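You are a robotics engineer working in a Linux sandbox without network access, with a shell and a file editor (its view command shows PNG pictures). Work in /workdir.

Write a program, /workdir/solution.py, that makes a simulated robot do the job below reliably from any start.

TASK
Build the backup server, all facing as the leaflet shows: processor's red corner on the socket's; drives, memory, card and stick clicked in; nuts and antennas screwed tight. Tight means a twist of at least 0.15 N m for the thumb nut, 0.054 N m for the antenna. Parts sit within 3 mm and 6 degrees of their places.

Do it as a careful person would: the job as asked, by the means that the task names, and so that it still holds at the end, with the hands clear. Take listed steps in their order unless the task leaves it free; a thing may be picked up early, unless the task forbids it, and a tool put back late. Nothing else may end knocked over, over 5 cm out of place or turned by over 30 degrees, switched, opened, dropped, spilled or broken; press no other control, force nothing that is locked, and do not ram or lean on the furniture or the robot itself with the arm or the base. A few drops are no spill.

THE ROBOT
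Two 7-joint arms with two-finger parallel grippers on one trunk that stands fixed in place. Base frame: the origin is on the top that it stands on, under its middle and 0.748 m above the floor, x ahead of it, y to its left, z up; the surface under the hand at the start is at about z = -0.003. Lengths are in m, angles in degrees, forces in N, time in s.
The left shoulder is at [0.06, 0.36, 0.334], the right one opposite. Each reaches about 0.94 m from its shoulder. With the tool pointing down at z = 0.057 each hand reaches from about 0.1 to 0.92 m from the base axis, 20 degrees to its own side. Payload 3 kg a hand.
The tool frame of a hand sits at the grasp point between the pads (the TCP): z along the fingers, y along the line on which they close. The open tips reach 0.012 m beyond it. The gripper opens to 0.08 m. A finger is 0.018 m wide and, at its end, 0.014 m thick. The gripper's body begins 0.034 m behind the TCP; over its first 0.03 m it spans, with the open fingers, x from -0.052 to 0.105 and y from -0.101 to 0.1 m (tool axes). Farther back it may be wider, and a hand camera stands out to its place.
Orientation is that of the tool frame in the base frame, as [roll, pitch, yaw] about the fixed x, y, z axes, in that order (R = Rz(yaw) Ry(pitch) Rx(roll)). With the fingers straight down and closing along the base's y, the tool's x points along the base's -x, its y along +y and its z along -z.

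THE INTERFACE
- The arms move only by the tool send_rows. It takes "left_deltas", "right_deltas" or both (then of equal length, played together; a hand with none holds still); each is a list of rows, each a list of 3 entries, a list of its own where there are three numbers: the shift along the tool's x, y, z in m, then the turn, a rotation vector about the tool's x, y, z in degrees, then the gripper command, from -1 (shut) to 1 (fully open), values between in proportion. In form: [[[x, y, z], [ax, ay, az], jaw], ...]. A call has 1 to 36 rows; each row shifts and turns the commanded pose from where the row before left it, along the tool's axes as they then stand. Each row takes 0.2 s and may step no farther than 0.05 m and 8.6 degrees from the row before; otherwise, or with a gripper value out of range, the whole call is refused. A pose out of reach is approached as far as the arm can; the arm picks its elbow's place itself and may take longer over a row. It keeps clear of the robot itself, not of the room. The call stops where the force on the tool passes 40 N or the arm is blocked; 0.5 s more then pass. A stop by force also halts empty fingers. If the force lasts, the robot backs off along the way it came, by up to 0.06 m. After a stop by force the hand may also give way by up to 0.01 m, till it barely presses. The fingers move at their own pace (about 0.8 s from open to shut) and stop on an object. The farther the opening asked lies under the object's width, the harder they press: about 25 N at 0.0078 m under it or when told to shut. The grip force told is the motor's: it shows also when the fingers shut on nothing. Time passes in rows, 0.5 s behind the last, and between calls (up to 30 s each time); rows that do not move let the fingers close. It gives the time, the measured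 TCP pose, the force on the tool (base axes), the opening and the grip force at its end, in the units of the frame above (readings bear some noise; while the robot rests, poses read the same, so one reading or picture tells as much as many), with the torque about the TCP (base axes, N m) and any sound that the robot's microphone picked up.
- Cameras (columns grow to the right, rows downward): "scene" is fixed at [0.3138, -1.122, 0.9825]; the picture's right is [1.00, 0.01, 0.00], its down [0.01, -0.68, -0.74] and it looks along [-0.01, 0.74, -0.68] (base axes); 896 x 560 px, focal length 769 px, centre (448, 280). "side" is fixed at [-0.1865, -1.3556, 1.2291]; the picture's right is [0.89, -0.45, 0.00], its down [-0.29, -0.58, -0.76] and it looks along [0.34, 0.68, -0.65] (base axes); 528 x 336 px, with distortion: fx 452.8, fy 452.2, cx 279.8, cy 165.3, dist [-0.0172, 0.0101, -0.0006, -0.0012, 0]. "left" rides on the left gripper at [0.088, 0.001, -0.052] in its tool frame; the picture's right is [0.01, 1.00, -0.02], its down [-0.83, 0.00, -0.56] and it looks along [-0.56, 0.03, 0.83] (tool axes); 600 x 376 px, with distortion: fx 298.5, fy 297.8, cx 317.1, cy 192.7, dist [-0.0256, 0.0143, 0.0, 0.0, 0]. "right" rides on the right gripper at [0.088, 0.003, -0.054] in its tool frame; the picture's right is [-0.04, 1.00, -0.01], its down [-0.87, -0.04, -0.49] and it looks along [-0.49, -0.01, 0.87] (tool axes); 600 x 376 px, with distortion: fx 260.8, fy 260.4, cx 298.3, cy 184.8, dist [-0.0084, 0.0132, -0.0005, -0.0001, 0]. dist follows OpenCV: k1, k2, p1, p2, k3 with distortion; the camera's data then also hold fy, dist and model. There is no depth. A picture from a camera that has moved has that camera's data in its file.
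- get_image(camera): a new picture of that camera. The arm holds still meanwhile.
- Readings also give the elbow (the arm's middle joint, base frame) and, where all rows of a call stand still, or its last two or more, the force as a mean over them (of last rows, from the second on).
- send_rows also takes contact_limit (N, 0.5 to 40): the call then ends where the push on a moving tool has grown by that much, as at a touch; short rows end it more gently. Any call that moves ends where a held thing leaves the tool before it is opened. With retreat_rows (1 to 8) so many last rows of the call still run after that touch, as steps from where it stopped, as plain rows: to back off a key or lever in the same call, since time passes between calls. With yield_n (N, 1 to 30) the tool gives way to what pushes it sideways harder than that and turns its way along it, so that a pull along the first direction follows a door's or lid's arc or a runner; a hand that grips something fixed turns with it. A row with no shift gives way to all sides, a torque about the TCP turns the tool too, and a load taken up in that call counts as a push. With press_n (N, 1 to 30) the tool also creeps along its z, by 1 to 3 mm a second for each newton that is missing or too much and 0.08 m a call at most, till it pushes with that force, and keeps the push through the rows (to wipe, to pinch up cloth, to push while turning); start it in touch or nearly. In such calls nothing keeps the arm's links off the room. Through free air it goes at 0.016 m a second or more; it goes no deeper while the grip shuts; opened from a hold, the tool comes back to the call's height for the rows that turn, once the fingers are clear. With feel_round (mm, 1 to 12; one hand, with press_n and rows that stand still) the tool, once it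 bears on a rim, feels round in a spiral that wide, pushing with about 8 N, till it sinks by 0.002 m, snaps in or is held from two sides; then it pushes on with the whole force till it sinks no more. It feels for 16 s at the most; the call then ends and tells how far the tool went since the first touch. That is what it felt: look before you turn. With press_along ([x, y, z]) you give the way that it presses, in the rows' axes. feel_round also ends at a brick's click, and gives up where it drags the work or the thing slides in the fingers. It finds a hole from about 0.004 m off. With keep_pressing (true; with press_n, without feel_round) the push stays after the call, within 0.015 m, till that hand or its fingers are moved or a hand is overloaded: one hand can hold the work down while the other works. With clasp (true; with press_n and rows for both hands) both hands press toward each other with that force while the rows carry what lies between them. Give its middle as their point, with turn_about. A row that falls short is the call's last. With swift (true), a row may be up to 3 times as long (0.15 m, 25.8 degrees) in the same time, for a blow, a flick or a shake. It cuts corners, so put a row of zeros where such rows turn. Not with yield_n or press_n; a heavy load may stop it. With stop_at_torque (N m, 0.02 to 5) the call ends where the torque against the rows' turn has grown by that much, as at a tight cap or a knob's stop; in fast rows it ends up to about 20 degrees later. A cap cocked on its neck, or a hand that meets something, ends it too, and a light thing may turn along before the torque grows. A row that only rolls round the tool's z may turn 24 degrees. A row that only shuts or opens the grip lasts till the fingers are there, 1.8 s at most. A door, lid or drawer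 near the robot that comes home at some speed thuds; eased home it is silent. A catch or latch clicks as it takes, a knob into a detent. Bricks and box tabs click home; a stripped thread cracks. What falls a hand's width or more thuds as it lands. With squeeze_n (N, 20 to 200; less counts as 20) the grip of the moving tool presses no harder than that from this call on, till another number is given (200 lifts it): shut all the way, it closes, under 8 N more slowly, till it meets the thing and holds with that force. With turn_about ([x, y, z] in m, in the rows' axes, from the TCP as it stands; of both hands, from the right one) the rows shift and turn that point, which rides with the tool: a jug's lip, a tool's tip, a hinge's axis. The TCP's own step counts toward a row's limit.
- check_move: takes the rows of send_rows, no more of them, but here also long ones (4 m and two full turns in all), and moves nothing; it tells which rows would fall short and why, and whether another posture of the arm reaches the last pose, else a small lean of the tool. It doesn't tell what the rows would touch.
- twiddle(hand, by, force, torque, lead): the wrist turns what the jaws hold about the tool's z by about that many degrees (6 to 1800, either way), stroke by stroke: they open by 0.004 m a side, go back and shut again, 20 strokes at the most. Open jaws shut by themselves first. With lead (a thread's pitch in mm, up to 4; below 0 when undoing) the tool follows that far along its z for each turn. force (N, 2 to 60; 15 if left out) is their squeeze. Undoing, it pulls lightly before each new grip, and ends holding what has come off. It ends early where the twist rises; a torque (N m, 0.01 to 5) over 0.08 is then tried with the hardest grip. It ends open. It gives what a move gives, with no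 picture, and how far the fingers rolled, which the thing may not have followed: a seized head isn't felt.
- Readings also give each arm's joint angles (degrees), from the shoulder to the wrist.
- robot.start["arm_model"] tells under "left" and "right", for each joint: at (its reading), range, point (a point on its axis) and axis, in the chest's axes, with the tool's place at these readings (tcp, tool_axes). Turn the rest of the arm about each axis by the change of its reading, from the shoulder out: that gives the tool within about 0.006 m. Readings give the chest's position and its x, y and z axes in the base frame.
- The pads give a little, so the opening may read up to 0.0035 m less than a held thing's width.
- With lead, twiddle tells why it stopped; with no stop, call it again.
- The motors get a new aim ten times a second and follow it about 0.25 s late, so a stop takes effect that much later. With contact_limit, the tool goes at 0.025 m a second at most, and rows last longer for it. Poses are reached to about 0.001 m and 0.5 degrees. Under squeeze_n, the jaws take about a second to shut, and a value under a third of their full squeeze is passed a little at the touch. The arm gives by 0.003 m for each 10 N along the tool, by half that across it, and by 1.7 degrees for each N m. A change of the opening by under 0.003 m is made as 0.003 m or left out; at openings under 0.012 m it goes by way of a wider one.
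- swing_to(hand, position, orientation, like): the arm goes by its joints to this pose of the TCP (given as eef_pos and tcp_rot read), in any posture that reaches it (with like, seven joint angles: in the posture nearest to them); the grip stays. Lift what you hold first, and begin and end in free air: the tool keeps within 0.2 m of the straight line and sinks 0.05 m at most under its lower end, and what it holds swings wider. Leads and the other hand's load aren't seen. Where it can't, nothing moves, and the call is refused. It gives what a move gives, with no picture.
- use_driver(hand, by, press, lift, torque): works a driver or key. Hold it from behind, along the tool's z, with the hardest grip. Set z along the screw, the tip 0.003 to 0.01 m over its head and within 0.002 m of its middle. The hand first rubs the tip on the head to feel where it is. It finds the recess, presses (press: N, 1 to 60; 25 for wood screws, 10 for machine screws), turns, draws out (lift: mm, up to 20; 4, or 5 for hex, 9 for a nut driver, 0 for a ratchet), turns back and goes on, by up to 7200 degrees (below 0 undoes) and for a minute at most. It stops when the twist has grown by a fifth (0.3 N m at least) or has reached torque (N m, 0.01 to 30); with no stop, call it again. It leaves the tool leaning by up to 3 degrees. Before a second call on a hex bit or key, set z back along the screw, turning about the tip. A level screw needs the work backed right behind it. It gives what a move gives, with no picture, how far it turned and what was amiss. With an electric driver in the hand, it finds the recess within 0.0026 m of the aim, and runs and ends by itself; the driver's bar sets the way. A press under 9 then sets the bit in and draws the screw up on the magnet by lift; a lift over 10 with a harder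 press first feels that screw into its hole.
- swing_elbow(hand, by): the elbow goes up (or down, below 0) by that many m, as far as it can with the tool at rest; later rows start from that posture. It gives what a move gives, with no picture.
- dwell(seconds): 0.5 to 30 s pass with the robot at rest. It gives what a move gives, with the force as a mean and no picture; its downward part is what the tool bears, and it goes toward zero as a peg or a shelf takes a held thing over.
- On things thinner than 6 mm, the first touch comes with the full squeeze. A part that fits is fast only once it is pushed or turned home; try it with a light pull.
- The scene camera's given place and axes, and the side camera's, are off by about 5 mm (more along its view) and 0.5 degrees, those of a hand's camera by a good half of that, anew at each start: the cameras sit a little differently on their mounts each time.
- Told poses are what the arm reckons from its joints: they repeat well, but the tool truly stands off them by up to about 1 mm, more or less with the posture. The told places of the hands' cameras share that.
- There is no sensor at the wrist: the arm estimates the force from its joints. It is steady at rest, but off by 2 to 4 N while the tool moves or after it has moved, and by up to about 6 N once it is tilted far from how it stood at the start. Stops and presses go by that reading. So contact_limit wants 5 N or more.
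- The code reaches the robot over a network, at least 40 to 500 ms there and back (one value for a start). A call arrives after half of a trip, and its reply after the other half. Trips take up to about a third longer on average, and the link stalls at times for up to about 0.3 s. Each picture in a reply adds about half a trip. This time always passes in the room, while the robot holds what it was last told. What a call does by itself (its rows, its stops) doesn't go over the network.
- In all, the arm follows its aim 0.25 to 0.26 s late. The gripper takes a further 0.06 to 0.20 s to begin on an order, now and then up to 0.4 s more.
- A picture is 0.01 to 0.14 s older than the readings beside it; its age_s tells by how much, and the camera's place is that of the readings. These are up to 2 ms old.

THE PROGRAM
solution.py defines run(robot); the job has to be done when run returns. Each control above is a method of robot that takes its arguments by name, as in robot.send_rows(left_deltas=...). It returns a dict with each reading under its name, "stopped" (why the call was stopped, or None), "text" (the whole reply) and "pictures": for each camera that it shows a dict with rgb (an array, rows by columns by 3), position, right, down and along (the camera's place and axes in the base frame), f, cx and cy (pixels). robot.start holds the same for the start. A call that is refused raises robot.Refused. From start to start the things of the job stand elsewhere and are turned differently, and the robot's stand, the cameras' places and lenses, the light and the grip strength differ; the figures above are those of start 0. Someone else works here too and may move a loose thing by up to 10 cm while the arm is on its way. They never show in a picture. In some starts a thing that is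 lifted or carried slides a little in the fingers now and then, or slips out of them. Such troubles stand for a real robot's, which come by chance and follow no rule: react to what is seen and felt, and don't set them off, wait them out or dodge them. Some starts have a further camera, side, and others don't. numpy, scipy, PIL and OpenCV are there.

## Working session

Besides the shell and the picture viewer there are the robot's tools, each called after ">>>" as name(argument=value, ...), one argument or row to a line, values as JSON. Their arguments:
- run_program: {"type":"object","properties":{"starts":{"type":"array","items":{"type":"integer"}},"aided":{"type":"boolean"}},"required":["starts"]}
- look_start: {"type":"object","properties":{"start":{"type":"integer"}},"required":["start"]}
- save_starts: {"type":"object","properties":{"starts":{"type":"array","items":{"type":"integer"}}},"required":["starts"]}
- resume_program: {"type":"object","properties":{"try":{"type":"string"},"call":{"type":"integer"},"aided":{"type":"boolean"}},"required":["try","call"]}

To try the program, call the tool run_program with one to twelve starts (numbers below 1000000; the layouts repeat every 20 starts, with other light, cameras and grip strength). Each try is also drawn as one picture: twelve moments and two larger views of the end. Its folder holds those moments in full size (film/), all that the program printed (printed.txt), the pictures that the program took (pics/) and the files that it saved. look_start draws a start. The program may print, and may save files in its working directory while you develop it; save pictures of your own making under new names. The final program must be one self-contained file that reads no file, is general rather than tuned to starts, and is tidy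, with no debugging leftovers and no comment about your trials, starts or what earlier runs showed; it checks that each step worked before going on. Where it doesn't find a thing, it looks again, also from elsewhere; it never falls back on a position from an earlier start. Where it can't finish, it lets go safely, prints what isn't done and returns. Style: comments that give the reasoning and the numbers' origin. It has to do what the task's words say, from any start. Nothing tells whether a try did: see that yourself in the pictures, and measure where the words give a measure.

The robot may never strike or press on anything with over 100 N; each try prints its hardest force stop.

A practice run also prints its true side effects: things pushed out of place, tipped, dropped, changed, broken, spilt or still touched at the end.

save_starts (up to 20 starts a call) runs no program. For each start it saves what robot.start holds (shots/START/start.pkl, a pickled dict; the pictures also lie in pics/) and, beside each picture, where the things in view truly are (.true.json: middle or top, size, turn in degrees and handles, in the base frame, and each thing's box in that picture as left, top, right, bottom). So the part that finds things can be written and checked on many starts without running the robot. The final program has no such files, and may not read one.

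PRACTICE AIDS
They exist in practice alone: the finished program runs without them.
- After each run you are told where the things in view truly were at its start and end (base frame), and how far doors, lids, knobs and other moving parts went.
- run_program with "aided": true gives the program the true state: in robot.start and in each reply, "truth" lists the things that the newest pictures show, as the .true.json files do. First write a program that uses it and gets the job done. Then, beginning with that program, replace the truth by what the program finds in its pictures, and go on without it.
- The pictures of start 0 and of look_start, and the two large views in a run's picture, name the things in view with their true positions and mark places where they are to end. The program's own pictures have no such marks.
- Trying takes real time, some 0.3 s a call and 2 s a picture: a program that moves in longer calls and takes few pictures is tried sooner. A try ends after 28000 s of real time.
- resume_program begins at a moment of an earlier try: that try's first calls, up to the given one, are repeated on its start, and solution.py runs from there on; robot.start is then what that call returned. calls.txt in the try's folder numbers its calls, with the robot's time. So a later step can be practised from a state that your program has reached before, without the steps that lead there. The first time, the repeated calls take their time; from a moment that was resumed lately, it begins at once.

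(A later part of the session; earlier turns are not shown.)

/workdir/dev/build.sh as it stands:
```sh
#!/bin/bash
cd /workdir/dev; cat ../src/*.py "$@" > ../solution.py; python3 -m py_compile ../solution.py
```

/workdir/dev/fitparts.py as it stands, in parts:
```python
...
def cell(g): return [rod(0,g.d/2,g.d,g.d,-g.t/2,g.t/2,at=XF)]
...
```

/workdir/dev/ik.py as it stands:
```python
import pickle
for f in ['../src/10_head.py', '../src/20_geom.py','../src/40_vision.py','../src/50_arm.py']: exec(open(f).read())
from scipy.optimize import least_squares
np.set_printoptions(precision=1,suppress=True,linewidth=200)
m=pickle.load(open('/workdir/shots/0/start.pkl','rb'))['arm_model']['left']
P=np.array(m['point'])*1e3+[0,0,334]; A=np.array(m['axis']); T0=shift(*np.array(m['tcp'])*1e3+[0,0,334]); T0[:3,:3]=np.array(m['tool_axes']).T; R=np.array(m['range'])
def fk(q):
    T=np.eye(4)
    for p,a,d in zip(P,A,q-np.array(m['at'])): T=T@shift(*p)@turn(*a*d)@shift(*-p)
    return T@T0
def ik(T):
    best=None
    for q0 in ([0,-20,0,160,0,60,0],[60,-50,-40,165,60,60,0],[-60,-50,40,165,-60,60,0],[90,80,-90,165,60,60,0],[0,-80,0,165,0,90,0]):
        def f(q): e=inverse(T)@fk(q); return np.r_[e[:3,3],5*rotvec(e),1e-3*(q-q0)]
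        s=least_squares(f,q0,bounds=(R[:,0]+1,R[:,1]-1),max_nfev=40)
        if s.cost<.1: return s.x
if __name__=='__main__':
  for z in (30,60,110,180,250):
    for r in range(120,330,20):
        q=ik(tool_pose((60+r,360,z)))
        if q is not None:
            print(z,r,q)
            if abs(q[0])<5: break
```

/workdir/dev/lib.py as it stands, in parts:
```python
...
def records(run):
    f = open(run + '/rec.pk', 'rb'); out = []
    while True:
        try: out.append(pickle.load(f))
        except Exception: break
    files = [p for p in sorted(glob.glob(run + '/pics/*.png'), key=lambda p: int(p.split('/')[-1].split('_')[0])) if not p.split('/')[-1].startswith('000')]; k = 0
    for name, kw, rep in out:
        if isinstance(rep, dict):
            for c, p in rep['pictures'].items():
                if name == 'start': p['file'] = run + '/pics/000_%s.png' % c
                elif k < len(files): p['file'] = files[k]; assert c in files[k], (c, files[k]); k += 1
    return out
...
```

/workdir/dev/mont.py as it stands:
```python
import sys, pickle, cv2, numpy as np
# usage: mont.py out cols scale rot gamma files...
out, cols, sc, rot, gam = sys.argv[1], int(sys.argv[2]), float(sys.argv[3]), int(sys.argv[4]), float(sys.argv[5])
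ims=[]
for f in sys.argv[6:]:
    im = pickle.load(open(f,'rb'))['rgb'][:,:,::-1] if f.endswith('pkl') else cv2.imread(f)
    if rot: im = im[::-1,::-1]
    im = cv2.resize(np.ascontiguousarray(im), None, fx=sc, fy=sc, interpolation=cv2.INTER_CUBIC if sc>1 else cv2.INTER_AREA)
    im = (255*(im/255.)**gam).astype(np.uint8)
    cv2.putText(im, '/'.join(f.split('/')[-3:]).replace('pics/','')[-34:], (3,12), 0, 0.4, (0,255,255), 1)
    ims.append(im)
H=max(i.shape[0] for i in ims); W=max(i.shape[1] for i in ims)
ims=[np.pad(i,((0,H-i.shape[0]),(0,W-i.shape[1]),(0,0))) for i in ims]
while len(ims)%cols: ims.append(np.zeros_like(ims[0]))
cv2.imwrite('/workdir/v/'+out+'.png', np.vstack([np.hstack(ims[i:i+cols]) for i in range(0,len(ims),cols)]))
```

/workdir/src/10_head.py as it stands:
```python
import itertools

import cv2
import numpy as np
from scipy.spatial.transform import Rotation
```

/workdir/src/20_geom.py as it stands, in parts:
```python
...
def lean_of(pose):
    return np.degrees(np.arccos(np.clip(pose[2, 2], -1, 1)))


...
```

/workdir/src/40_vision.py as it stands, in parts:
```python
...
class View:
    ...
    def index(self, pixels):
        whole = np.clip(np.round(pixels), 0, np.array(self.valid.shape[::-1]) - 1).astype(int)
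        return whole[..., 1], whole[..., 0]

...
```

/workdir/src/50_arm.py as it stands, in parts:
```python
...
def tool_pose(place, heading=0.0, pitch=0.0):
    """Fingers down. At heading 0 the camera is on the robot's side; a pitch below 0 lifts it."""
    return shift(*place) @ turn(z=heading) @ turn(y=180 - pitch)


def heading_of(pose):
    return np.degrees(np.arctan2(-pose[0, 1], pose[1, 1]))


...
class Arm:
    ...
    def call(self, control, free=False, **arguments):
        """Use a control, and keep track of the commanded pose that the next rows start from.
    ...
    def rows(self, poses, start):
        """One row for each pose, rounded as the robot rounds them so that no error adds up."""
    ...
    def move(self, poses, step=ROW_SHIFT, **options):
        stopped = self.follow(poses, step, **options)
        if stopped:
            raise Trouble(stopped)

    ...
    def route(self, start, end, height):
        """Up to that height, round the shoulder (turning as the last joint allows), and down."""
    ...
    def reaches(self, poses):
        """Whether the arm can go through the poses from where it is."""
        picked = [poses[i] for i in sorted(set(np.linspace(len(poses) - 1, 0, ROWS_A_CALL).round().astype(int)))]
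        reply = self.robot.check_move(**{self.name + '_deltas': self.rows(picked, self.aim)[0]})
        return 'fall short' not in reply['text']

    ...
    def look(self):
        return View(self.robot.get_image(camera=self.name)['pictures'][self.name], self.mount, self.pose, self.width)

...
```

```bash
cd /workdir; cut -c1-420 runs/012_start7/log.txt | tr -s ' ' | head -90
```

```text
server [310.1 5.8 -5.3 -0. -0. -98.3] 1.0409231930475344
== processor 34
 option 175 right lean 0 strain 0 0 twist 84 -27 room 22.0 -5.0 True
 fit [ 0.5 0.3 -0.3 -0. -0. 0.4] 0.64
 at [-0.2 -0.1 -0.1 0. -0. 0.2]
 width 38.1 26.8 [0.7 0.1 0.9] [ 0.1 0.1 -0.1 0. -0. 0.2]
 server [ 0.2 0.4 -0.7 0. -0. 0. ] 0.64 true held (array([-0.4, 0. , 1. ]), 'foot', np.float64(39.4), 'tilt', 0) 38.1
 over [ 0.1 0.2 5.1 -0.1 -0. 0.3]
 down [-0.3 0.1 3.2 -0.1 -0. -0.2] [ 1.3 -2.4 1.8] ['time: 91.9', "stopped in row 4 (right hand): the force on the tool changed by as much as was asked; the commanded pose now lies on the row's line, as far along as the tool got"]
 feel [ 0.2 0. 1. 0.2 3.4 -0.1] [ 0. 1.1 -1.1] ['time: 101.8', 'the right tool went since the first touch: [-0.0004, -0.0015, -0.0019]', 'stopped in row 1 (right hand): it sank and bears again, or is held from two sides; the commanded pose is now the measured one']
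 press [-0.6 -0.1 0.9 0.1 3.7 -0.1] [ 0.5 -0.8 9.1] ['time: 104.8']
 seated [ 0.3 0.1 0.8 -0.2 0.9 0.3] 0.67 true (array([0.2, 0.6, 0.2]), 'foot', np.float64(23.1), 'tilt', 0)
== memory module 60
 option 23 right lean 0 strain -9 0 twist -23 -18 room 21.9 5.2 False
 option 24 right lean 10 strain 0 0 twist -22 -16 room 21.3 4.4 True
 fit [ 0. 0.2 -0.5 -0.1 -0.1 0.5] 0.85
 at [ 0.1 -0.7 -0.6 0. -0. 0.1]
 width 3.2 26.8 [ 2. -0.4 0.2] [ 0.3 -0.5 -0.3 0. -0. 0.1]
 server [ 0.3 0.1 0. 0. -0. 0. ] 0.57 true held (array([-0.1, 0.2, 0.4]), 'foot', np.float64(41.3), 'tilt', 0) 3.2
 over [-0.9 0.7 12.3 0. -0.1 0.4]
 down [-0.3 -0.1 10.3 -0.1 -0.3 0.3] [-1.9 -2.5 -0.1] ['time: 128.2', "stopped in row 3 (right hand): the force on the tool changed by as much as was asked; the commanded pose now lies on the row's line, as far along as the tool got"]
 feel [-0.1 0.2 6.8 -0.4 -0.2 0.3] [-0.4 -1.4 0.6] ['time: 134.5', 'the right tool went since the first touch: [0.0001, -0.0001, -0.0015]', 'stopped in row 1 (right hand): it sank and bears again, or is held from two sides; the commanded pose is now the measured one']
 press [-0.1 0.1 1.9 -0.3 0.2 0.3] [-7.8 -9. 27.5] ['time: 137.5', 'heard: snap']
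 seated [0.3 0.1 2.7 1. 0. 0.5] 0.86 true (array([0.5, 0.3, 2.6]), 'foot', np.float64(21.2), 'tilt', 1)
== memory module 86
 option 24 right lean 10 strain 0 0 twist -26 -19 room 11.6 4.4 True
 fit [-0. -0.5 -0.1 0.2 0.1 0.7] 0.86
 at [-0.2 0.2 -0.2 0.1 -0.1 -0.2]
 width 2.6 27.5 [ 1.6 0.6 -0.7] [ 0. 0.1 -0.1 0.1 -0.1 -0.2]
 server [-0.4 -0. -0. 0. -0. 0.1] 0.56 true held (array([-0.2, -0.5, -0.2]), 'foot', np.float64(40.4), 'tilt', 1) 2.6
 over [ 0.1 -0.6 12.6 0.2 -0. -0.2]
 down [ 0.1 -0.5 8.8 0.2 -0. -0.2] [ 0.6 0.8 -0.5] ['time: 160.9', "stopped in row 4 (right hand): the force on the tool changed by as much as was asked; the commanded pose now lies on the row's line, as far along as the tool got"]
 feel [ 0.2 -1. 7.1 0.4 -0.6 -0.2] [0.2 0.4 0.6] ['time: 168.2', 'the right tool went since the first touch: [-0.0007, 0.0002, -0.0015]', 'stopped in row 1 (right hand): it sank and bears again, or is held from two sides; the commanded pose is now the measured one']
 press [ 0. -1. 2.6 0.4 -0.2 -0.1] [-6.4 -7.8 27.8] ['time: 171.2', 'heard: snap']
 seated [-0.1 0.9 2.7 -0.5 0. -0.1] 0.82 true (array([-1.6, -0.6, 2.6]), 'foot', np.float64(21.2), 'tilt', 1)
== network card 111
 option 52 left lean 0 strain 0 0 twist -152 -93 room 18.2 15.0 False
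 option 62 left lean 10 strain 0 0 twist -153 -90 room 14.2 15.0 False
 option 72 left lean 20 strain 0 0 twist -154 -87 room 11.7 15.0 False
 option 76 left lean 10 strain -28 0 twist 29 84 room 2.8 15.0 False
 option 83 left lean 30 strain 0 0 twist -155 -83 room 5.3 13.9 False
 option 89 left lean 10 strain -28 0 twist -151 -96 room 20.8 15.0 False
 option 142 left lean 30 strain 0 0 twist 25 97 room -4.8 13.7 False
 option 149 left lean 20 strain 0 0 twist 26 93 room -6.5 15.0 False
 option 163 left lean 10 strain 0 0 twist 27 90 room -8.8 15.0 False
 option 176 left lean 0 strain 0 0 twist 28 87 room -11.0 15.0 False
le "solution.py", line 810, in run
 try: job.do(part, place)
 ~~~~~~^^^^^^^^^^^^^
 File "solution.py", line 774, in do
 arm, grip, angle, opening = self.plan(part, place); arm.opening = 80; take = part.body.pose @ grip; views = []
 ~~~~~~~~~^^^^^^^^^^^^^
 File "solution.py", line 768, in plan
 raise Trouble('no reach')
<run_path>.Trouble: no reach

== coin cell 122
 option 77 right lean 20 strain 0 0 twist -32 55 room 40.2 0.9 False
 option 82 right lean 20 strain 0 0 twist -29 -125 room 14.3 0.9 True
 fit [-0.8 0.4 0.3 0.2 -0.4 -0.4] 0.6
 at [ 0. -0.2 0.4 0. 0.2 0.2]
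 width 2.6 26.4 [1.3 0.6 1.7] [-0. -0.1 0.3 0. 0.2 0.2]
 server [-0. -2.6 0.8 0. -0. 0.4] 0.53 true held (array([ 0.5, -0.4, -0.6]), 'foot', np.float64(37.7), 'tilt', 1) 2.6
 over [ 0.7 0. 10.8 0. 0.3 -0.2]
 down [-0.3 -0.1 2.5 0.2 0.1 -0. ] [ 1.2 -0.1 0.2] ['time: 211.5', "stopped in row 7 (right hand): the force on the tool changed by as much as was asked; the commanded pose now lies on the row's line, as far along as the tool got"]
 press [-0.4 0.5 0.1 0.2 0.1 -0. ] [ 0.4 0.4 -0.1] ['time: 213.6', 'stopped in row 8 (right hand): the force on the tool passed its limit at 40 N (the readings are from after the stop); the commanded pose is now the measured one']
 seated [ 1.2 0.5 0.7 0. 0.9 -0.1] 0.62 true (array([0.8, 0.5, 2. ]), 'foot', np.float64(20.4), 'tilt', 0)
== heat sink 148
 option 8 left lean 0 strain 0 0 twist -49 -3 room 21.1 8.7 True
 fit [ 0.3 0.4 -0.3 -0.1 -0.2 0.6] 0.66
 at [-0. -0.1 0.7 -0.1 0.2 0.1]
 width 50.2 27.1 [ 0. -0.5 -0.9] [-0.3 -0.3 -0.1 -0.1 0.2 0.1]
 server [-0. 1.7 -0.3 -0. 0. -0.4] 0.7 true held (array([-0. , 0.1, -0.6]), 'foot', np.float64(91.7), 'tilt', 0) 50.2
 over [-0.4 1.1 56.4 -0.1 -0.3 0.4]
 down [ 0.2 0.8 30.5 -0.1 -0.3 0.4] [ 0.2 0.3 -1.7] ['time: 247.6', "stopped in row 15 (left hand): the force on the tool changed by as much as was asked; the commanded pose now lies on the row's line, as far along as the tool got"]
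 seated [-0.9 -0.3 0.8 -0. 0.1 -0. ] 0.81 true (array([0.1, 0.3, 0.3]), 'foot', np.float64(28.3), 'tilt', 0)
== cooling fan 172
 option 9 left lean 0 strain 0 0 twist -49 -4 room 45.7 3.0 True
 fit [-0.2 -0.2 0.1 -0.2 0.1 0.6] 0.62
 at [ 0.1 -0.2 -0.3 0.1 -0.1 0. ]
 width 51.5 26.8 [ 0.7 -0.1 0.6] [ 0.3 -0.5 -0.2 -0.1 0.3 0. ]
 server [-0.2 0.2 -0.2 0. -0. 0. ] 0.68 true held (array([ 0.1, -0.1, 0.5]), 'foot', np.float64(91.9), 'tilt', 1) 51.5
 over [-0.3 0.9 26.4 0.1 -0. -0.1]
 down [-0.4 0.7 0.2 0.1 0.1 -0.1] [ 0.6 -0.2 -0.5] ['time: 273.2', "stopped in row 15 (left hand): the force on the tool changed by as much as was asked; the commanded pose now lies on the row's line, as far along as the tool got"]
 seated [-0.7 0.3 0.6 -0.4 0.3 0.1] 0.52 true (array([-0.1, 0.2, 0.6]), 'foot', np.float64(56.4), 'tilt', 0)
== thumb nut 195
 option 9 left lean 0 strain 0 0 twist -42 -9 room 5.5 4.2 True
 fit [ 0.3 -0.5 0.4 0. -0. 1.3] 0.52
 at [ 0.2 -0.3 0.6 -0.2 -0. -0.1]
 width 20.8 27.0 [1.4 0. 0. ] [ 0.2 -0.1 0.5 0.2 0.1 -0.1]
```

```bash
cd /workdir; tail -n +91 runs/012_start7/log.txt | grep -v -e '^ option.*False' -e '^ at' -e '^ fit' -e File -e '\^' -e '^  ' | sed 's/the force on the tool changed by as much as was asked; the commanded pose now lies on the row.s line, as far along as the tool got/TOUCH/; s/; the commanded pose is now the measured one//; s/np.float64//; s/array//; s/it sank and bears again, or is held from two sides/SANK/' | tr -s ' ' | cut -c1-330
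```

```text
 server [-0.5 -0.4 -0.3 -0. 0. -0. ] 0.71 true held (([-0.1, -1.2, -0.6]), 'foot', (92.2), 'tilt', 1) 20.8
 over [-0.3 0.2 13.9 -0.2 -0.1 -0.1]
 down [-0.5 0.3 5.8 -0.1 -0.1 -0.1] [ 1.8 -0.4 -3. ] ['time: 296.1', "stopped in row 6 (left hand): TOUCH"]
 twiddle [ -1.7 9.4 10.9 -0.3 -0.3 -54.6] [ 0.9 0.2 -1.5] ['time: 332.4', "stopped: the arm was blocked (arm near the robot's body)", 'fingers rolled: 440.0', 'strokes: 4']
 seated [ 0.6 0.6 -0.9 -0.7 0.6 0. ] 0.18 true (([ 9.8, -0.5, 5.3]), 'foot', (73.0), 'tilt', 0)
== thumb nut 219
 option 8 left lean 0 strain 0 0 twist -9 1 room 26.7 3.9 True
 width 22.4 26.7 [ 0.7 -0.1 0.3] [-0.1 -0. 0.5 -0. -0. 0.2]
 server [ 1.3 0.8 -1.2 -0. 0. -1.1] 0.36 true held (([-0.3, -0.9, -0.3]), 'foot', (92.4), 'tilt', 0) 22.4
 over [ 0.2 0.5 14.8 0.1 0.1 0.2]
 down [ 0.1 0.4 14.8 0.1 0.1 0.2] [ 2.4 -0.8 -0.9] ['time: 354.6', "stopped in row 2 (left hand): TOUCH"]
 feel [ 2.4 -2.4 8.1 0.2 0. 0.1] [ 1.5 -0.1 -0.5] ['time: 359.6', 'the left tool went since the first touch: [-0.0034, -0.0018, -0.0066]', 'stopped in row 1 (left hand): SANK']
 twiddle [ 2.4 1.3 6. 0.5 -0. -10.5] [ 1.8 1.1 -1.1] ['time: 380.5', 'fingers rolled: 190.0', 'strokes: 2', 'stopped: the grip shut on nothing']
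 seated [-0.3 0.6 0.1 -0.8 0.5 0. ] 0.21 true (([-11.1, -15.4, -46.5]), 'foot', (17.4), 'tilt', 143)
== antenna 244
 option 9 right lean 0 strain 0 0 twist 11 -9 room 23.1 47.6 True
 width 9.0 27.5 [ 0.3 -0.2 1.3] [ 0.2 0.7 -0.1 -0.1 -0.1 0.1]
 server [-1.6 1.8 1.6 -0. 0. -0.1] 0.78 true held (([-0.7, 1. , 1.5]), 'foot', (50.5), 'tilt', 0) 9.0
 over [ 0.3 0.4 13.5 0.2 -0. -0.1]
 down [ 0.8 0.5 3.7 0.2 -0. -0.2] [ 1.5 -0.9 1.9] ['time: 411.9', "stopped in row 7 (right hand): TOUCH"]
 twiddle [ 0.2 -1. -0.4 -0.1 -0.2 -120.5] [-0.4 0.4 0.5] ['time: 484.3', 'fingers rolled: 1057.0', 'strokes: 8', 'stopped: the twist at the wrist rose to the torque asked for']
 seated [ 0.2 0.1 0.6 0.1 -0.1 0.1] 0.56 true (([-0.2, -0. , 2.4]), 'foot', (30.3), 'tilt', 0)
== boot stick 269
 option 46 left lean 10 strain 0 0 twist 34 11 room 7.7 1.9 True
 width 7.7 27.0 [0. 0.9 0.1] [ 0.3 -0.4 0.3 0.2 0. -0. ]
 server [-0.7 0.1 -0.3 -0. 0. -0.1] 0.67 true held (([-0.2, -0.7, 0.8]), 'foot', (45.0), 'tilt', 0) 7.7
 over [ 0. -0.1 14.8 0.1 -0.1 -0.2]
 down [ 0.3 0.1 11.5 0.1 -0.1 -0.2] [ 1.1 1.5 -0.8] ['time: 522.2', "stopped in row 4 (left hand): TOUCH"]
 feel [-1.4 0.5 0.9 0.1 0.8 0. ] [ 1.5 0.4 -0.2] ['time: 538.9', 'the left tool went since the first touch: [0.0003, 0.0004, -0.0072]', 'heard: snap', 'stopped in row 1 (left hand): SANK']
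 press [-0.9 0.4 -0.3 0.2 0.5 -0.1] [ 0.8 5.4 27.8] ['time: 541.9']
 seated [ 1.1 -0.2 1.2 0.1 -0.2 0.8] 0.51 true (([-0.9, -0.3, 1.2]), 'foot', (21.0), 'tilt', 0)
== hard drive 296
 option 112 left lean 10 strain 0 0 twist 23 -90 room -3.7 15.2 True
 width 9.0 27.1 [-0.2 0.8 30.4] [ -6.1 -0.6 -14.1 -1.1 -0.6 0.4]
ine 810, in run
<run_path>.Trouble: stopped in row 4 (left hand): the held thing left the tool

== hard drive 310
 option 62 left lean 0 strain 0 0 twist 35 -84 room 0.3 21.5 True
 width 9.6 27.3 [ 1.6 -1.4 -0.1] [-0.1 -0.3 -0.3 -0. -0.1 0.4]
 server [-0.3 -0.2 0.5 0. -0. 0.1] 0.58 true held (([ 0.1, -1.1, 0.1]), 'foot', (66.6), 'tilt', 0) 9.6
 over [ 0.4 0.1 41. 0.2 -0.1 0.1]
 down [ 0.1 0.7 37.9 0.2 0. 0.1] [ 1.7 0.2 -4.2] ['time: 579.9', "stopped in row 4 (left hand): TOUCH"]
 feel [-0.5 0. 2.2 0.1 0.2 0.4] [ 1.6 0.3 -2.3] ['time: 590.1', 'the left tool went since the first touch: [-0.0002, 0.0006, -0.0014]', 'heard: snap', 'stopped in row 1 (left hand): SANK']
 press [-0.1 0.1 0.4 0.2 0. 0.2] [-0.2 7.7 25.7] ['time: 593.1']
 seated [ 0.4 0.1 2.7 0. -0.2 0.5] 0.76 true (([ 0.1, -0.5, 2.6]), 'foot', (20.5), 'tilt', 0)
== hard drive 335
 option 52 left lean 0 strain 0 0 twist 16 -82 room 1.3 3.3 True
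 width 9.6 27.4 [1.5 0.3 0.1] [-0.2 -0.4 -0.2 0.1 -0.1 0.1]
 server [-0.1 0.2 0.3 -0. 0. -0. ] 0.49 true held (([-0.1, -0.6, 0.2]), 'foot', (68.3), 'tilt', 0) 9.6
 over [-0.1 -0.3 40.9 0.1 -0.1 0.2]
 down [-0.6 -0. 1.6 0.1 -0.1 -0.2] [-1.5 -0.3 -2.3] ['time: 620.9', 'heard: snap', "stopped in row 22 (left hand): TOUCH"]
 press [-0.1 -0.2 0.1 0. -0.2 -0.3] [-1.3 8.3 25.2] ['time: 623.9']
 seated [ 0.2 -0.2 2.1 0.1 -0.1 -0. ] 0.85 true (([-0.4, -0.8, 2.2]), 'foot', (20.2), 'tilt', 0)
== hard drive 359
 option 11 right lean 0 strain 0 0 twist 29 -102 room 29.8 3.3 True
 width 9.6 27.0 [ 0.1 -1.3 2.5] [-0.1 0. -0.5 0.2 0. 0.1]
 server [ 1.5 -0.3 -0.3 -0. 0. -0. ] 0.54 true held (([-0.4, 0.4, 0.4]), 'foot', (67.6), 'tilt', 0) 9.6
 over [-0.6 -0.6 41. -0.2 0.1 0.1]
 down [-0.5 0.4 3. -0.1 0.1 0.1] [0.9 0.5 2.7] ['time: 660.4', "stopped in row 21 (right hand): TOUCH"]
 press [-0.1 0.6 0.1 0. -0. 0.1] [-4.6 -3.9 24.4] ['time: 663.4', 'heard: snap']
 seated [ 0. 0.1 2.7 0. -0.1 0.4] 0.75 true (([-0.1, 0.4, 2.6]), 'foot', (20.5), 'tilt', 0)
```

View /workdir/runs/012_start7/film.png

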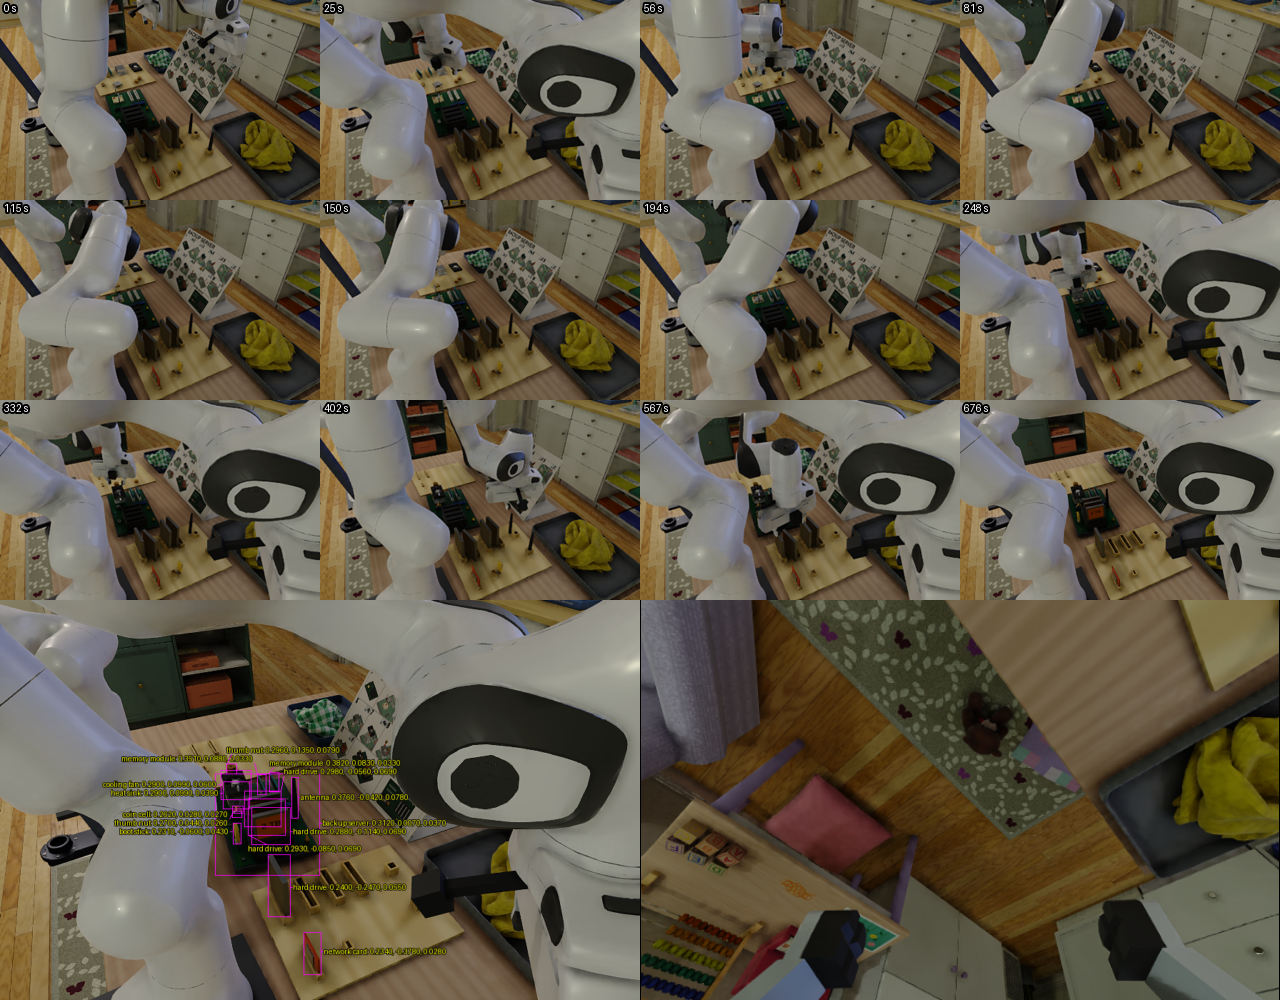

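```bash
cd /workdir/dev
cat > t.py <<'E'
exec(open('lib.py').read())
run='../runs/012_start7'; R=records(run)
for n,(name,kw,rep) in enumerate(R):
    if name=='check_move' and 'short' in rep['text']: print(n,len(list(kw.values())[0]),rep['text'][:5],rep['text'][rep['text'].index('('):][:200])
print([k for k in R[[n for n,r in enumerate(R) if 'snap' in str(r[2])][0]][2]]); print(R[[n for n,r in enumerate(R) if r[0]=='twiddle'][-1]][2].keys())
print([(n,r[2]['pictures'][r[1]['camera']]['file'][-13:-4]) for n,r in enumerate(R) if r[0]=='get_image'][14:24])
F=[r[2]['pictures'][r[1]['camera']]['file'] for n,r in enumerate(R) if r[0]=='get_image'][14:]
os.system('python3 mont.py a 4 0.7 1 0.6 '+' '.join(F[8*i+j] for i in (0,1,3,4,6,8,9) for j in (1,2,4,5)))
E
python3 t.py
```

```text
61 33 right (row 12: the arm would meet the other arm; short by 0.02 m and 0.0 degrees; another posture of the arm reaches the last pose)
113 36 left  (row 22: the arm would meet the other arm; short by 0.084 m and 16.0 degrees; another posture of the arm reaches the last pose)
114 36 left  (row 21: the arm would meet the other arm; short by 0.043 m and 8.0 degrees; another posture of the arm reaches the last pose)
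115 36 left  (row 21: the arm would meet the other arm; short by 0.041 m and 8.0 degrees; another posture of the arm reaches the last pose)
116 36 left  (row 21: the arm would meet the other arm; short by 0.045 m and 4.0 degrees; another posture of the arm reaches the last pose)
117 36 left  (row 21: the arm would meet the other arm; short by 0.04 m and 7.0 degrees; another posture of the arm reaches the last pose)
118 36 left  (row 21: the arm would meet the other arm; short by 0.044 m and 8.0 degrees; another posture of the arm reaches the last pose)
119 36 left  (row 21: the arm would meet the other arm; short by 0.082 m and 6.0 degrees; another posture of the arm reaches the last pose)
120 36 left  (row 21: the arm would meet the other arm; short by 0.041 m and 3.0 degrees; another posture of the arm reaches the last pose)
121 36 left  (row 21: the arm would meet the other arm; short by 0.041 m and 3.0 degrees; another posture of the arm reaches the last pose)
122 36 left  (row 21: the arm would meet the other arm; short by 0.042 m and 3.0 degrees; another posture of the arm reaches the last pose)
123 36 right (row 22: the arm would meet the other arm; short by 0.02 m and 0.0 degrees; another posture of the arm reaches the last pose)
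297 35 left  (row 19: the arm would meet the other arm; short by 0.025 m and 0.0 degrees; another posture of the arm reaches the last pose)
['stopped', 'text', 'time', 'left_eef_pos', 'left_tcp_rot', 'left_force', 'left_mean force', 'left_ft_torque', 'left_gripper_width', 'left_grasp_force', 'left_joint angles', 'left_elbow', 'right_eef_pos', 'right_tcp_rot', 'right_force', 'right_mean force', 'right_ft_torque', 'right_gripper_width', 'right_grasp_force', 'right_joint angles', 'right_elbow', "right joints allow a turn about the tool's z of", 'chest position', 'chest axes', 'heard', 'truth', 'pictures']
dict_keys(['stopped', 'text', 'time', 'left_eef_pos', 'left_tcp_rot', 'left_force', 'left_mean force', 'left_ft_torque', 'left_gripper_width', 'left_grasp_force', 'left_joint angles', 'left_elbow', 'right_eef_pos', 'right_tcp_rot', 'right_force', 'right_mean force', 'right_ft_torque', 'right_gripper_width', 'right_grasp_force', 'right_joint angles', 'right_elbow', 'chest position', 'chest axes', 'stops so far', 'fingers rolled', 'strokes', 'truth', 'pictures'])
[(38, '048_right'), (40, '050_right'), (44, '055_right'), (47, '058_right'), (49, '061_right'), (54, '067_right'), (58, '072_right'), (60, '074_right'), (64, '079_right'), (66, '081_right')]
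```

View /workdir/v/a.png

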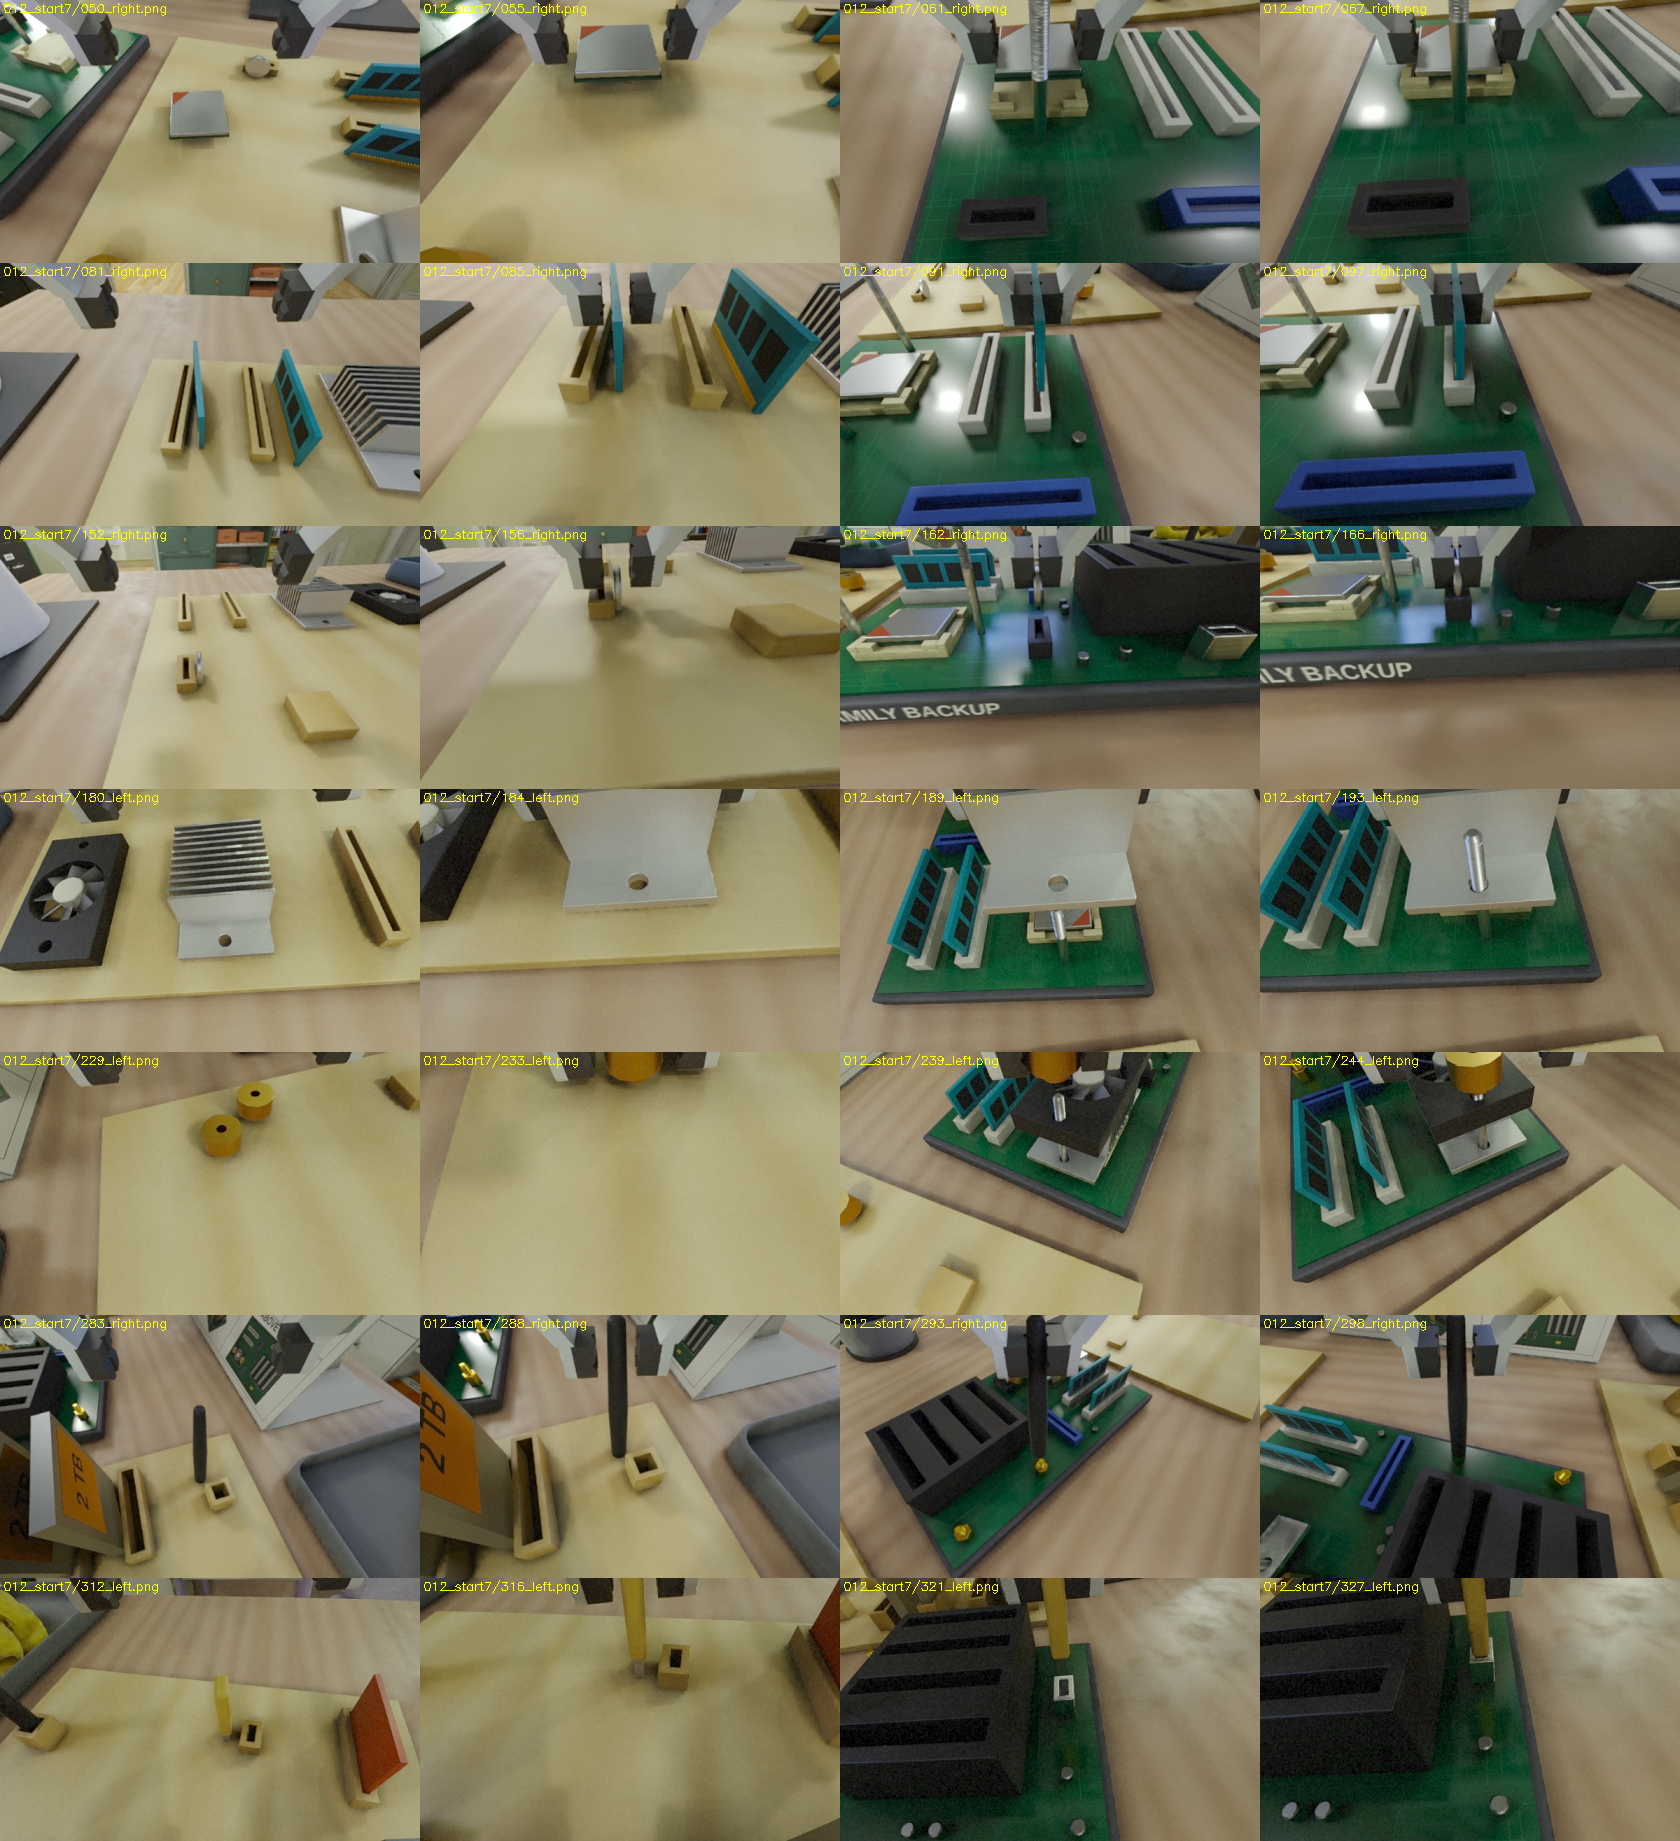

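```bash
cd /workdir/dev
python3 - <<'E'
exec(open('ik.py').read().split("if __name__")[0])
for q in ([0,-15,-85,125,-15,55,0],[-20,-20,0,140,0,60,0]):
    T=fk(np.array(q)); print(T[:3,3],heading_of(T),lean_of(T))
E
cat > e8.py <<'E'
def run(robot):
    log = open('log.txt', 'w'); L, R = arms = [Arm(robot, 'left'), Arm(robot, 'right')]
    def swing(a, T, like):
        a.call('swing_to', hand=a.name, position=(T[:3, 3] / 1000).tolist(), orientation=Rotation.from_matrix(T[:3, :3]).as_euler('xyz', degrees=True).tolist(), like=(np.array(like) * [a.side, 1, a.side, 1, a.side, 1, a.side]).tolist())
        print(a.name, a.reply['stopped'], a.reply['time'], a.reply[a.name + '_joint angles'], file=log)
    park = lambda a: swing(a, tool_pose((70, a.side * 790, 400), a.side * 85), [0, -15, -85, 125, -15, 55, 0])
    ready = lambda a: swing(a, tool_pose((440, a.side * 360, 350), 0), [0, -20, 0, 140, 0, 60, 0])
    for a in arms: a.move([tool_pose((*a.aim[:2, 3], 350))])
    for a in sorted(arms, key=lambda a: -a.side * a.aim[1, 3]): park(a)
    def ok(a, T):
        poses = a.route(a.aim, T, 200); picked = [poses[i] for i in sorted(set(np.linspace(len(poses) - 1, 0, 36).round().astype(int)))]
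        t = robot.check_move(**{a.name + '_deltas': a.rows(picked, a.aim)[0]})['text']
        return '' if 'fall short' not in t else ('O' if 'other arm' in t else 'B' if 'body' in t else 'J' if 'joint' in t else 'R') + ('+' if 'another posture' in t else '-')
    for a in arms:
        ready(a); s = a.side; a.move(a.route(a.aim, tool_pose((400, 0, 200), -s * 45), 300))
        for name, y, z, h, p in [('far face', -330, 60, -90, 0), ('far face', -400, 60, -90, 0), ('far face', -300, 110, -90, 0), ('far face', -200, 110, -90, 0), ('far face', -245, 35, -90, 20), ('far edge camout', -330, 60, 180, 0), ('far edge camout', -330, 60, 180, 15), ('far edge camout', -430, 60, 180, 0), ('far edge camout', -300, 110, 180, 0),
                                 ('near face', 490, 55, -90, 0), ('near face', 490, 55, -90, -20), ('near face', 490, 55, -90, 20), ('near face', 450, 55, -90, 30), ('near face', 450, 55, 90, -30), ('near edge camout', 450, 55, 180, 20), ('near edge camout', 450, 55, 180, 35), ('near edge camin', 450, 55, 0, -20), ('near edge camin', 450, 55, 0, -35), ('near edge camin', 450, 55, 0, -50), ('near edge camin', 330, 110, 0, -35), ('near edge camin', 330, 110, 0, -50)]:
            lo, hi, why = 100, 356, ''
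            for k in range(5):
                x = (lo + hi) // 2; r = ok(a, tool_pose((x, s * y, z), s * h, p)); why += '%d%s ' % (x, r)
                if r: lo = x
                else: hi = x
            print(name, y, z, h, p, 'min x', hi, '|', why, file=log)
        park(a)
    log.close()
E
./build.sh e8.py
```

```text
[ 85.7 895.3 299.1] 76.57129497333871 176.50926351443394
[465.3 507.5 331.7] 20.002376479880667 180.0
```

>>> run_program(
  starts=[6],
  aided=true,
)

```text
start 6: the program ran to its end; ended at 87 s after 222 calls; force stops 0; side effects: none; picture: runs/013_start6/film.png
truly, at the start (base frame, m): backup server middle [0.297, 0.07, 0.04], turned 152.0 degrees; coin cell middle [0.235, 0.314, 0.017], turned -14.0 degrees; processor middle [0.31, 0.268, 0.018], turned -11.0 degrees; heat sink middle [0.391, 0.401, 0.021], turned -95.0 degrees; cooling fan middle [0.483, 0.393, 0.012], turned -95.0 degrees; hard drive middle [0.22, -0.206, 0.058], turned -2.0 degrees; hard drive middle [0.254, -0.209, 0.058], turned -5.0 degrees; hard drive middle [0.288, -0.21, 0.058], turned -6.0 degrees; hard drive middle [0.378, -0.204, 0.058], turned -6.0 degrees; memory module middle [0.259, 0.418, 0.023], turned 85.0 degrees; memory module middle [0.291, 0.418, 0.023], turned 87.0 degrees; network card middle [0.194, -0.332, 0.031], turned 175.0 degrees; boot stick middle [0.25, -0.337, 0.033], turned 82.0 degrees; thumb nut middle [0.35, 0.224, 0.015], turned -136.0 degrees; antenna middle [0.431, -0.235, 0.058], turned -85.0 degrees; thumb nut middle [0.44, 0.226, 0.015], turned 21.0 degrees
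truly, at the end (base frame, m): backup server middle [0.297, 0.07, 0.04], turned 152.0 degrees; coin cell middle [0.235, 0.314, 0.017], turned -14.0 degrees; processor middle [0.31, 0.268, 0.018], turned -11.0 degrees; heat sink middle [0.391, 0.401, 0.021], turned -95.0 degrees; cooling fan middle [0.483, 0.393, 0.012], turned -95.0 degrees; hard drive middle [0.22, -0.206, 0.058], turned -2.0 degrees; hard drive middle [0.254, -0.209, 0.058], turned -5.0 degrees; hard drive middle [0.288, -0.21, 0.058], turned -6.0 degrees; hard drive middle [0.378, -0.204, 0.058], turned -6.0 degrees; memory module middle [0.259, 0.418, 0.023], turned 85.0 degrees; memory module middle [0.291, 0.418, 0.023], turned 87.0 degrees; network card middle [0.194, -0.332, 0.031], turned 175.0 degrees; boot stick middle [0.25, -0.337, 0.033], turned 82.0 degrees; thumb nut middle [0.35, 0.224, 0.015], turned -136.0 degrees; antenna middle [0.431, -0.235, 0.058], turned -85.0 degrees; thumb nut middle [0.44, 0.226, 0.015], turned 21.0 degrees
```

```bash
cd /workdir; cat runs/013_start6/log.txt
```

```text
left None 6.3 [-19.6, -44.9, -53.9, 130.0, -34.9, 82.2, 26.8]
right None 10.9 [-88.9, -23.0, 0.2, 132.4, 0.2, 70.7, -3.8]
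left None 14.2 [0.1, -30.6, -0.3, 146.1, 0.1, 64.6, 0.0]
far face -330 60 -90 0 min x 300 | 228O- 292O+ 324 308 300 
far face -400 60 -90 0 min x 324 | 228O- 292O- 324 308O- 316O- 
far face -300 110 -90 0 min x 284 | 228O- 292 260O+ 276O+ 284 
far face -200 110 -90 0 min x 108 | 228 164 132 116 108 
far face -245 35 -90 20 min x 148 | 228 164 132B- 148 140B- 
far edge camout -330 60 180 0 min x 260 | 228O- 292 260 244O- 252O+ 
far edge camout -330 60 180 15 min x 220 | 228 164O- 196O- 212O+ 220 
far edge camout -430 60 180 0 min x 356 | 228O- 292O- 324O- 340O- 348R- 
far edge camout -300 110 180 0 min x 252 | 228O- 292 260 244O+ 252 
near face 490 55 -90 0 min x 316 | 228J+ 292J+ 324 308J+ 316 
near face 490 55 -90 -20 min x 276 | 228B- 292 260B+ 276 268B+ 
near face 490 55 -90 20 min x 204 | 228 164J+ 196B+ 212 204 
near face 450 55 -90 30 min x 244 | 228J+ 292 260 244 236J+ 
near face 450 55 90 -30 min x 204 | 228 164B- 196J+ 212 204 
near edge camout 450 55 180 20 min x 260 | 228B+ 292 260 244J+ 252J+ 
near edge camout 450 55 180 35 min x 196 | 228 164B- 196 180J+ 188J+ 
near edge camin 450 55 0 -20 min x 220 | 228 164J- 196J+ 212J+ 220 
near edge camin 450 55 0 -35 min x 196 | 228 164B- 196 180J- 188J- 
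near edge camin 450 55 0 -50 min x 172 | 228 164B- 196 180 172 
near edge camin 330 110 0 -35 min x 196 | 228 164B- 196 180B- 188B- 
near edge camin 330 110 0 -50 min x 180 | 228 164B- 196 180 172B- 
left None 49.1 [-19.7, -45.1, -53.8, 130.1, -35.1, 82.1, 26.8]
right None 52.6 [-0.4, -30.5, 0.4, 146.1, 0.1, 64.5, 0.0]
far face -330 60 -90 0 min x 268 | 228O- 292 260B- 276 268 
far face -400 60 -90 0 min x 276 | 228O- 292 260O+ 276 268O+ 
far face -300 110 -90 0 min x 252 | 228O- 292 260 244B- 252 
far face -200 110 -90 0 min x 164 | 228 164 132O- 148O- 156O- 
far face -245 35 -90 20 min x 164 | 228 164 132O- 148O+ 156O+ 
far edge camout -330 60 180 0 min x 244 | 228O+ 292 260 244 236O+ 
far edge camout -330 60 180 15 min x 204 | 228 164O- 196B- 212 204 
far edge camout -430 60 180 0 min x 356 | 228O- 292R- 324R- 340R- 348R- 
far edge camout -300 110 180 0 min x 204 | 228 164O- 196O- 212 204 
near face 490 55 -90 0 min x 316 | 228J+ 292J+ 324 308J+ 316 
near face 490 55 -90 -20 min x 284 | 228B- 292 260B+ 276B+ 284 
near face 490 55 -90 20 min x 204 | 228 164J+ 196B+ 212 204 
near face 450 55 -90 30 min x 244 | 228J+ 292 260 244 236J+ 
near face 450 55 90 -30 min x 196 | 228 164B- 196 180J+ 188J+ 
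near edge camout 450 55 180 20 min x 260 | 228B+ 292 260 244J+ 252J+ 
near edge camout 450 55 180 35 min x 196 | 228 164B- 196 180J+ 188J+ 
near edge camin 450 55 0 -20 min x 220 | 228 164J- 196J+ 212J+ 220 
near edge camin 450 55 0 -35 min x 196 | 228 164B- 196 180J- 188J+ 
near edge camin 450 55 0 -50 min x 172 | 228 164B- 196 180 172 
near edge camin 330 110 0 -35 min x 196 | 228 164B- 196 180B- 188B- 
near edge camin 330 110 0 -50 min x 180 | 228 164B- 196 180 172B- 
right None 86.7 [-87.6, -23.0, -1.1, 132.4, -0.2, 70.8, -3.5]
```

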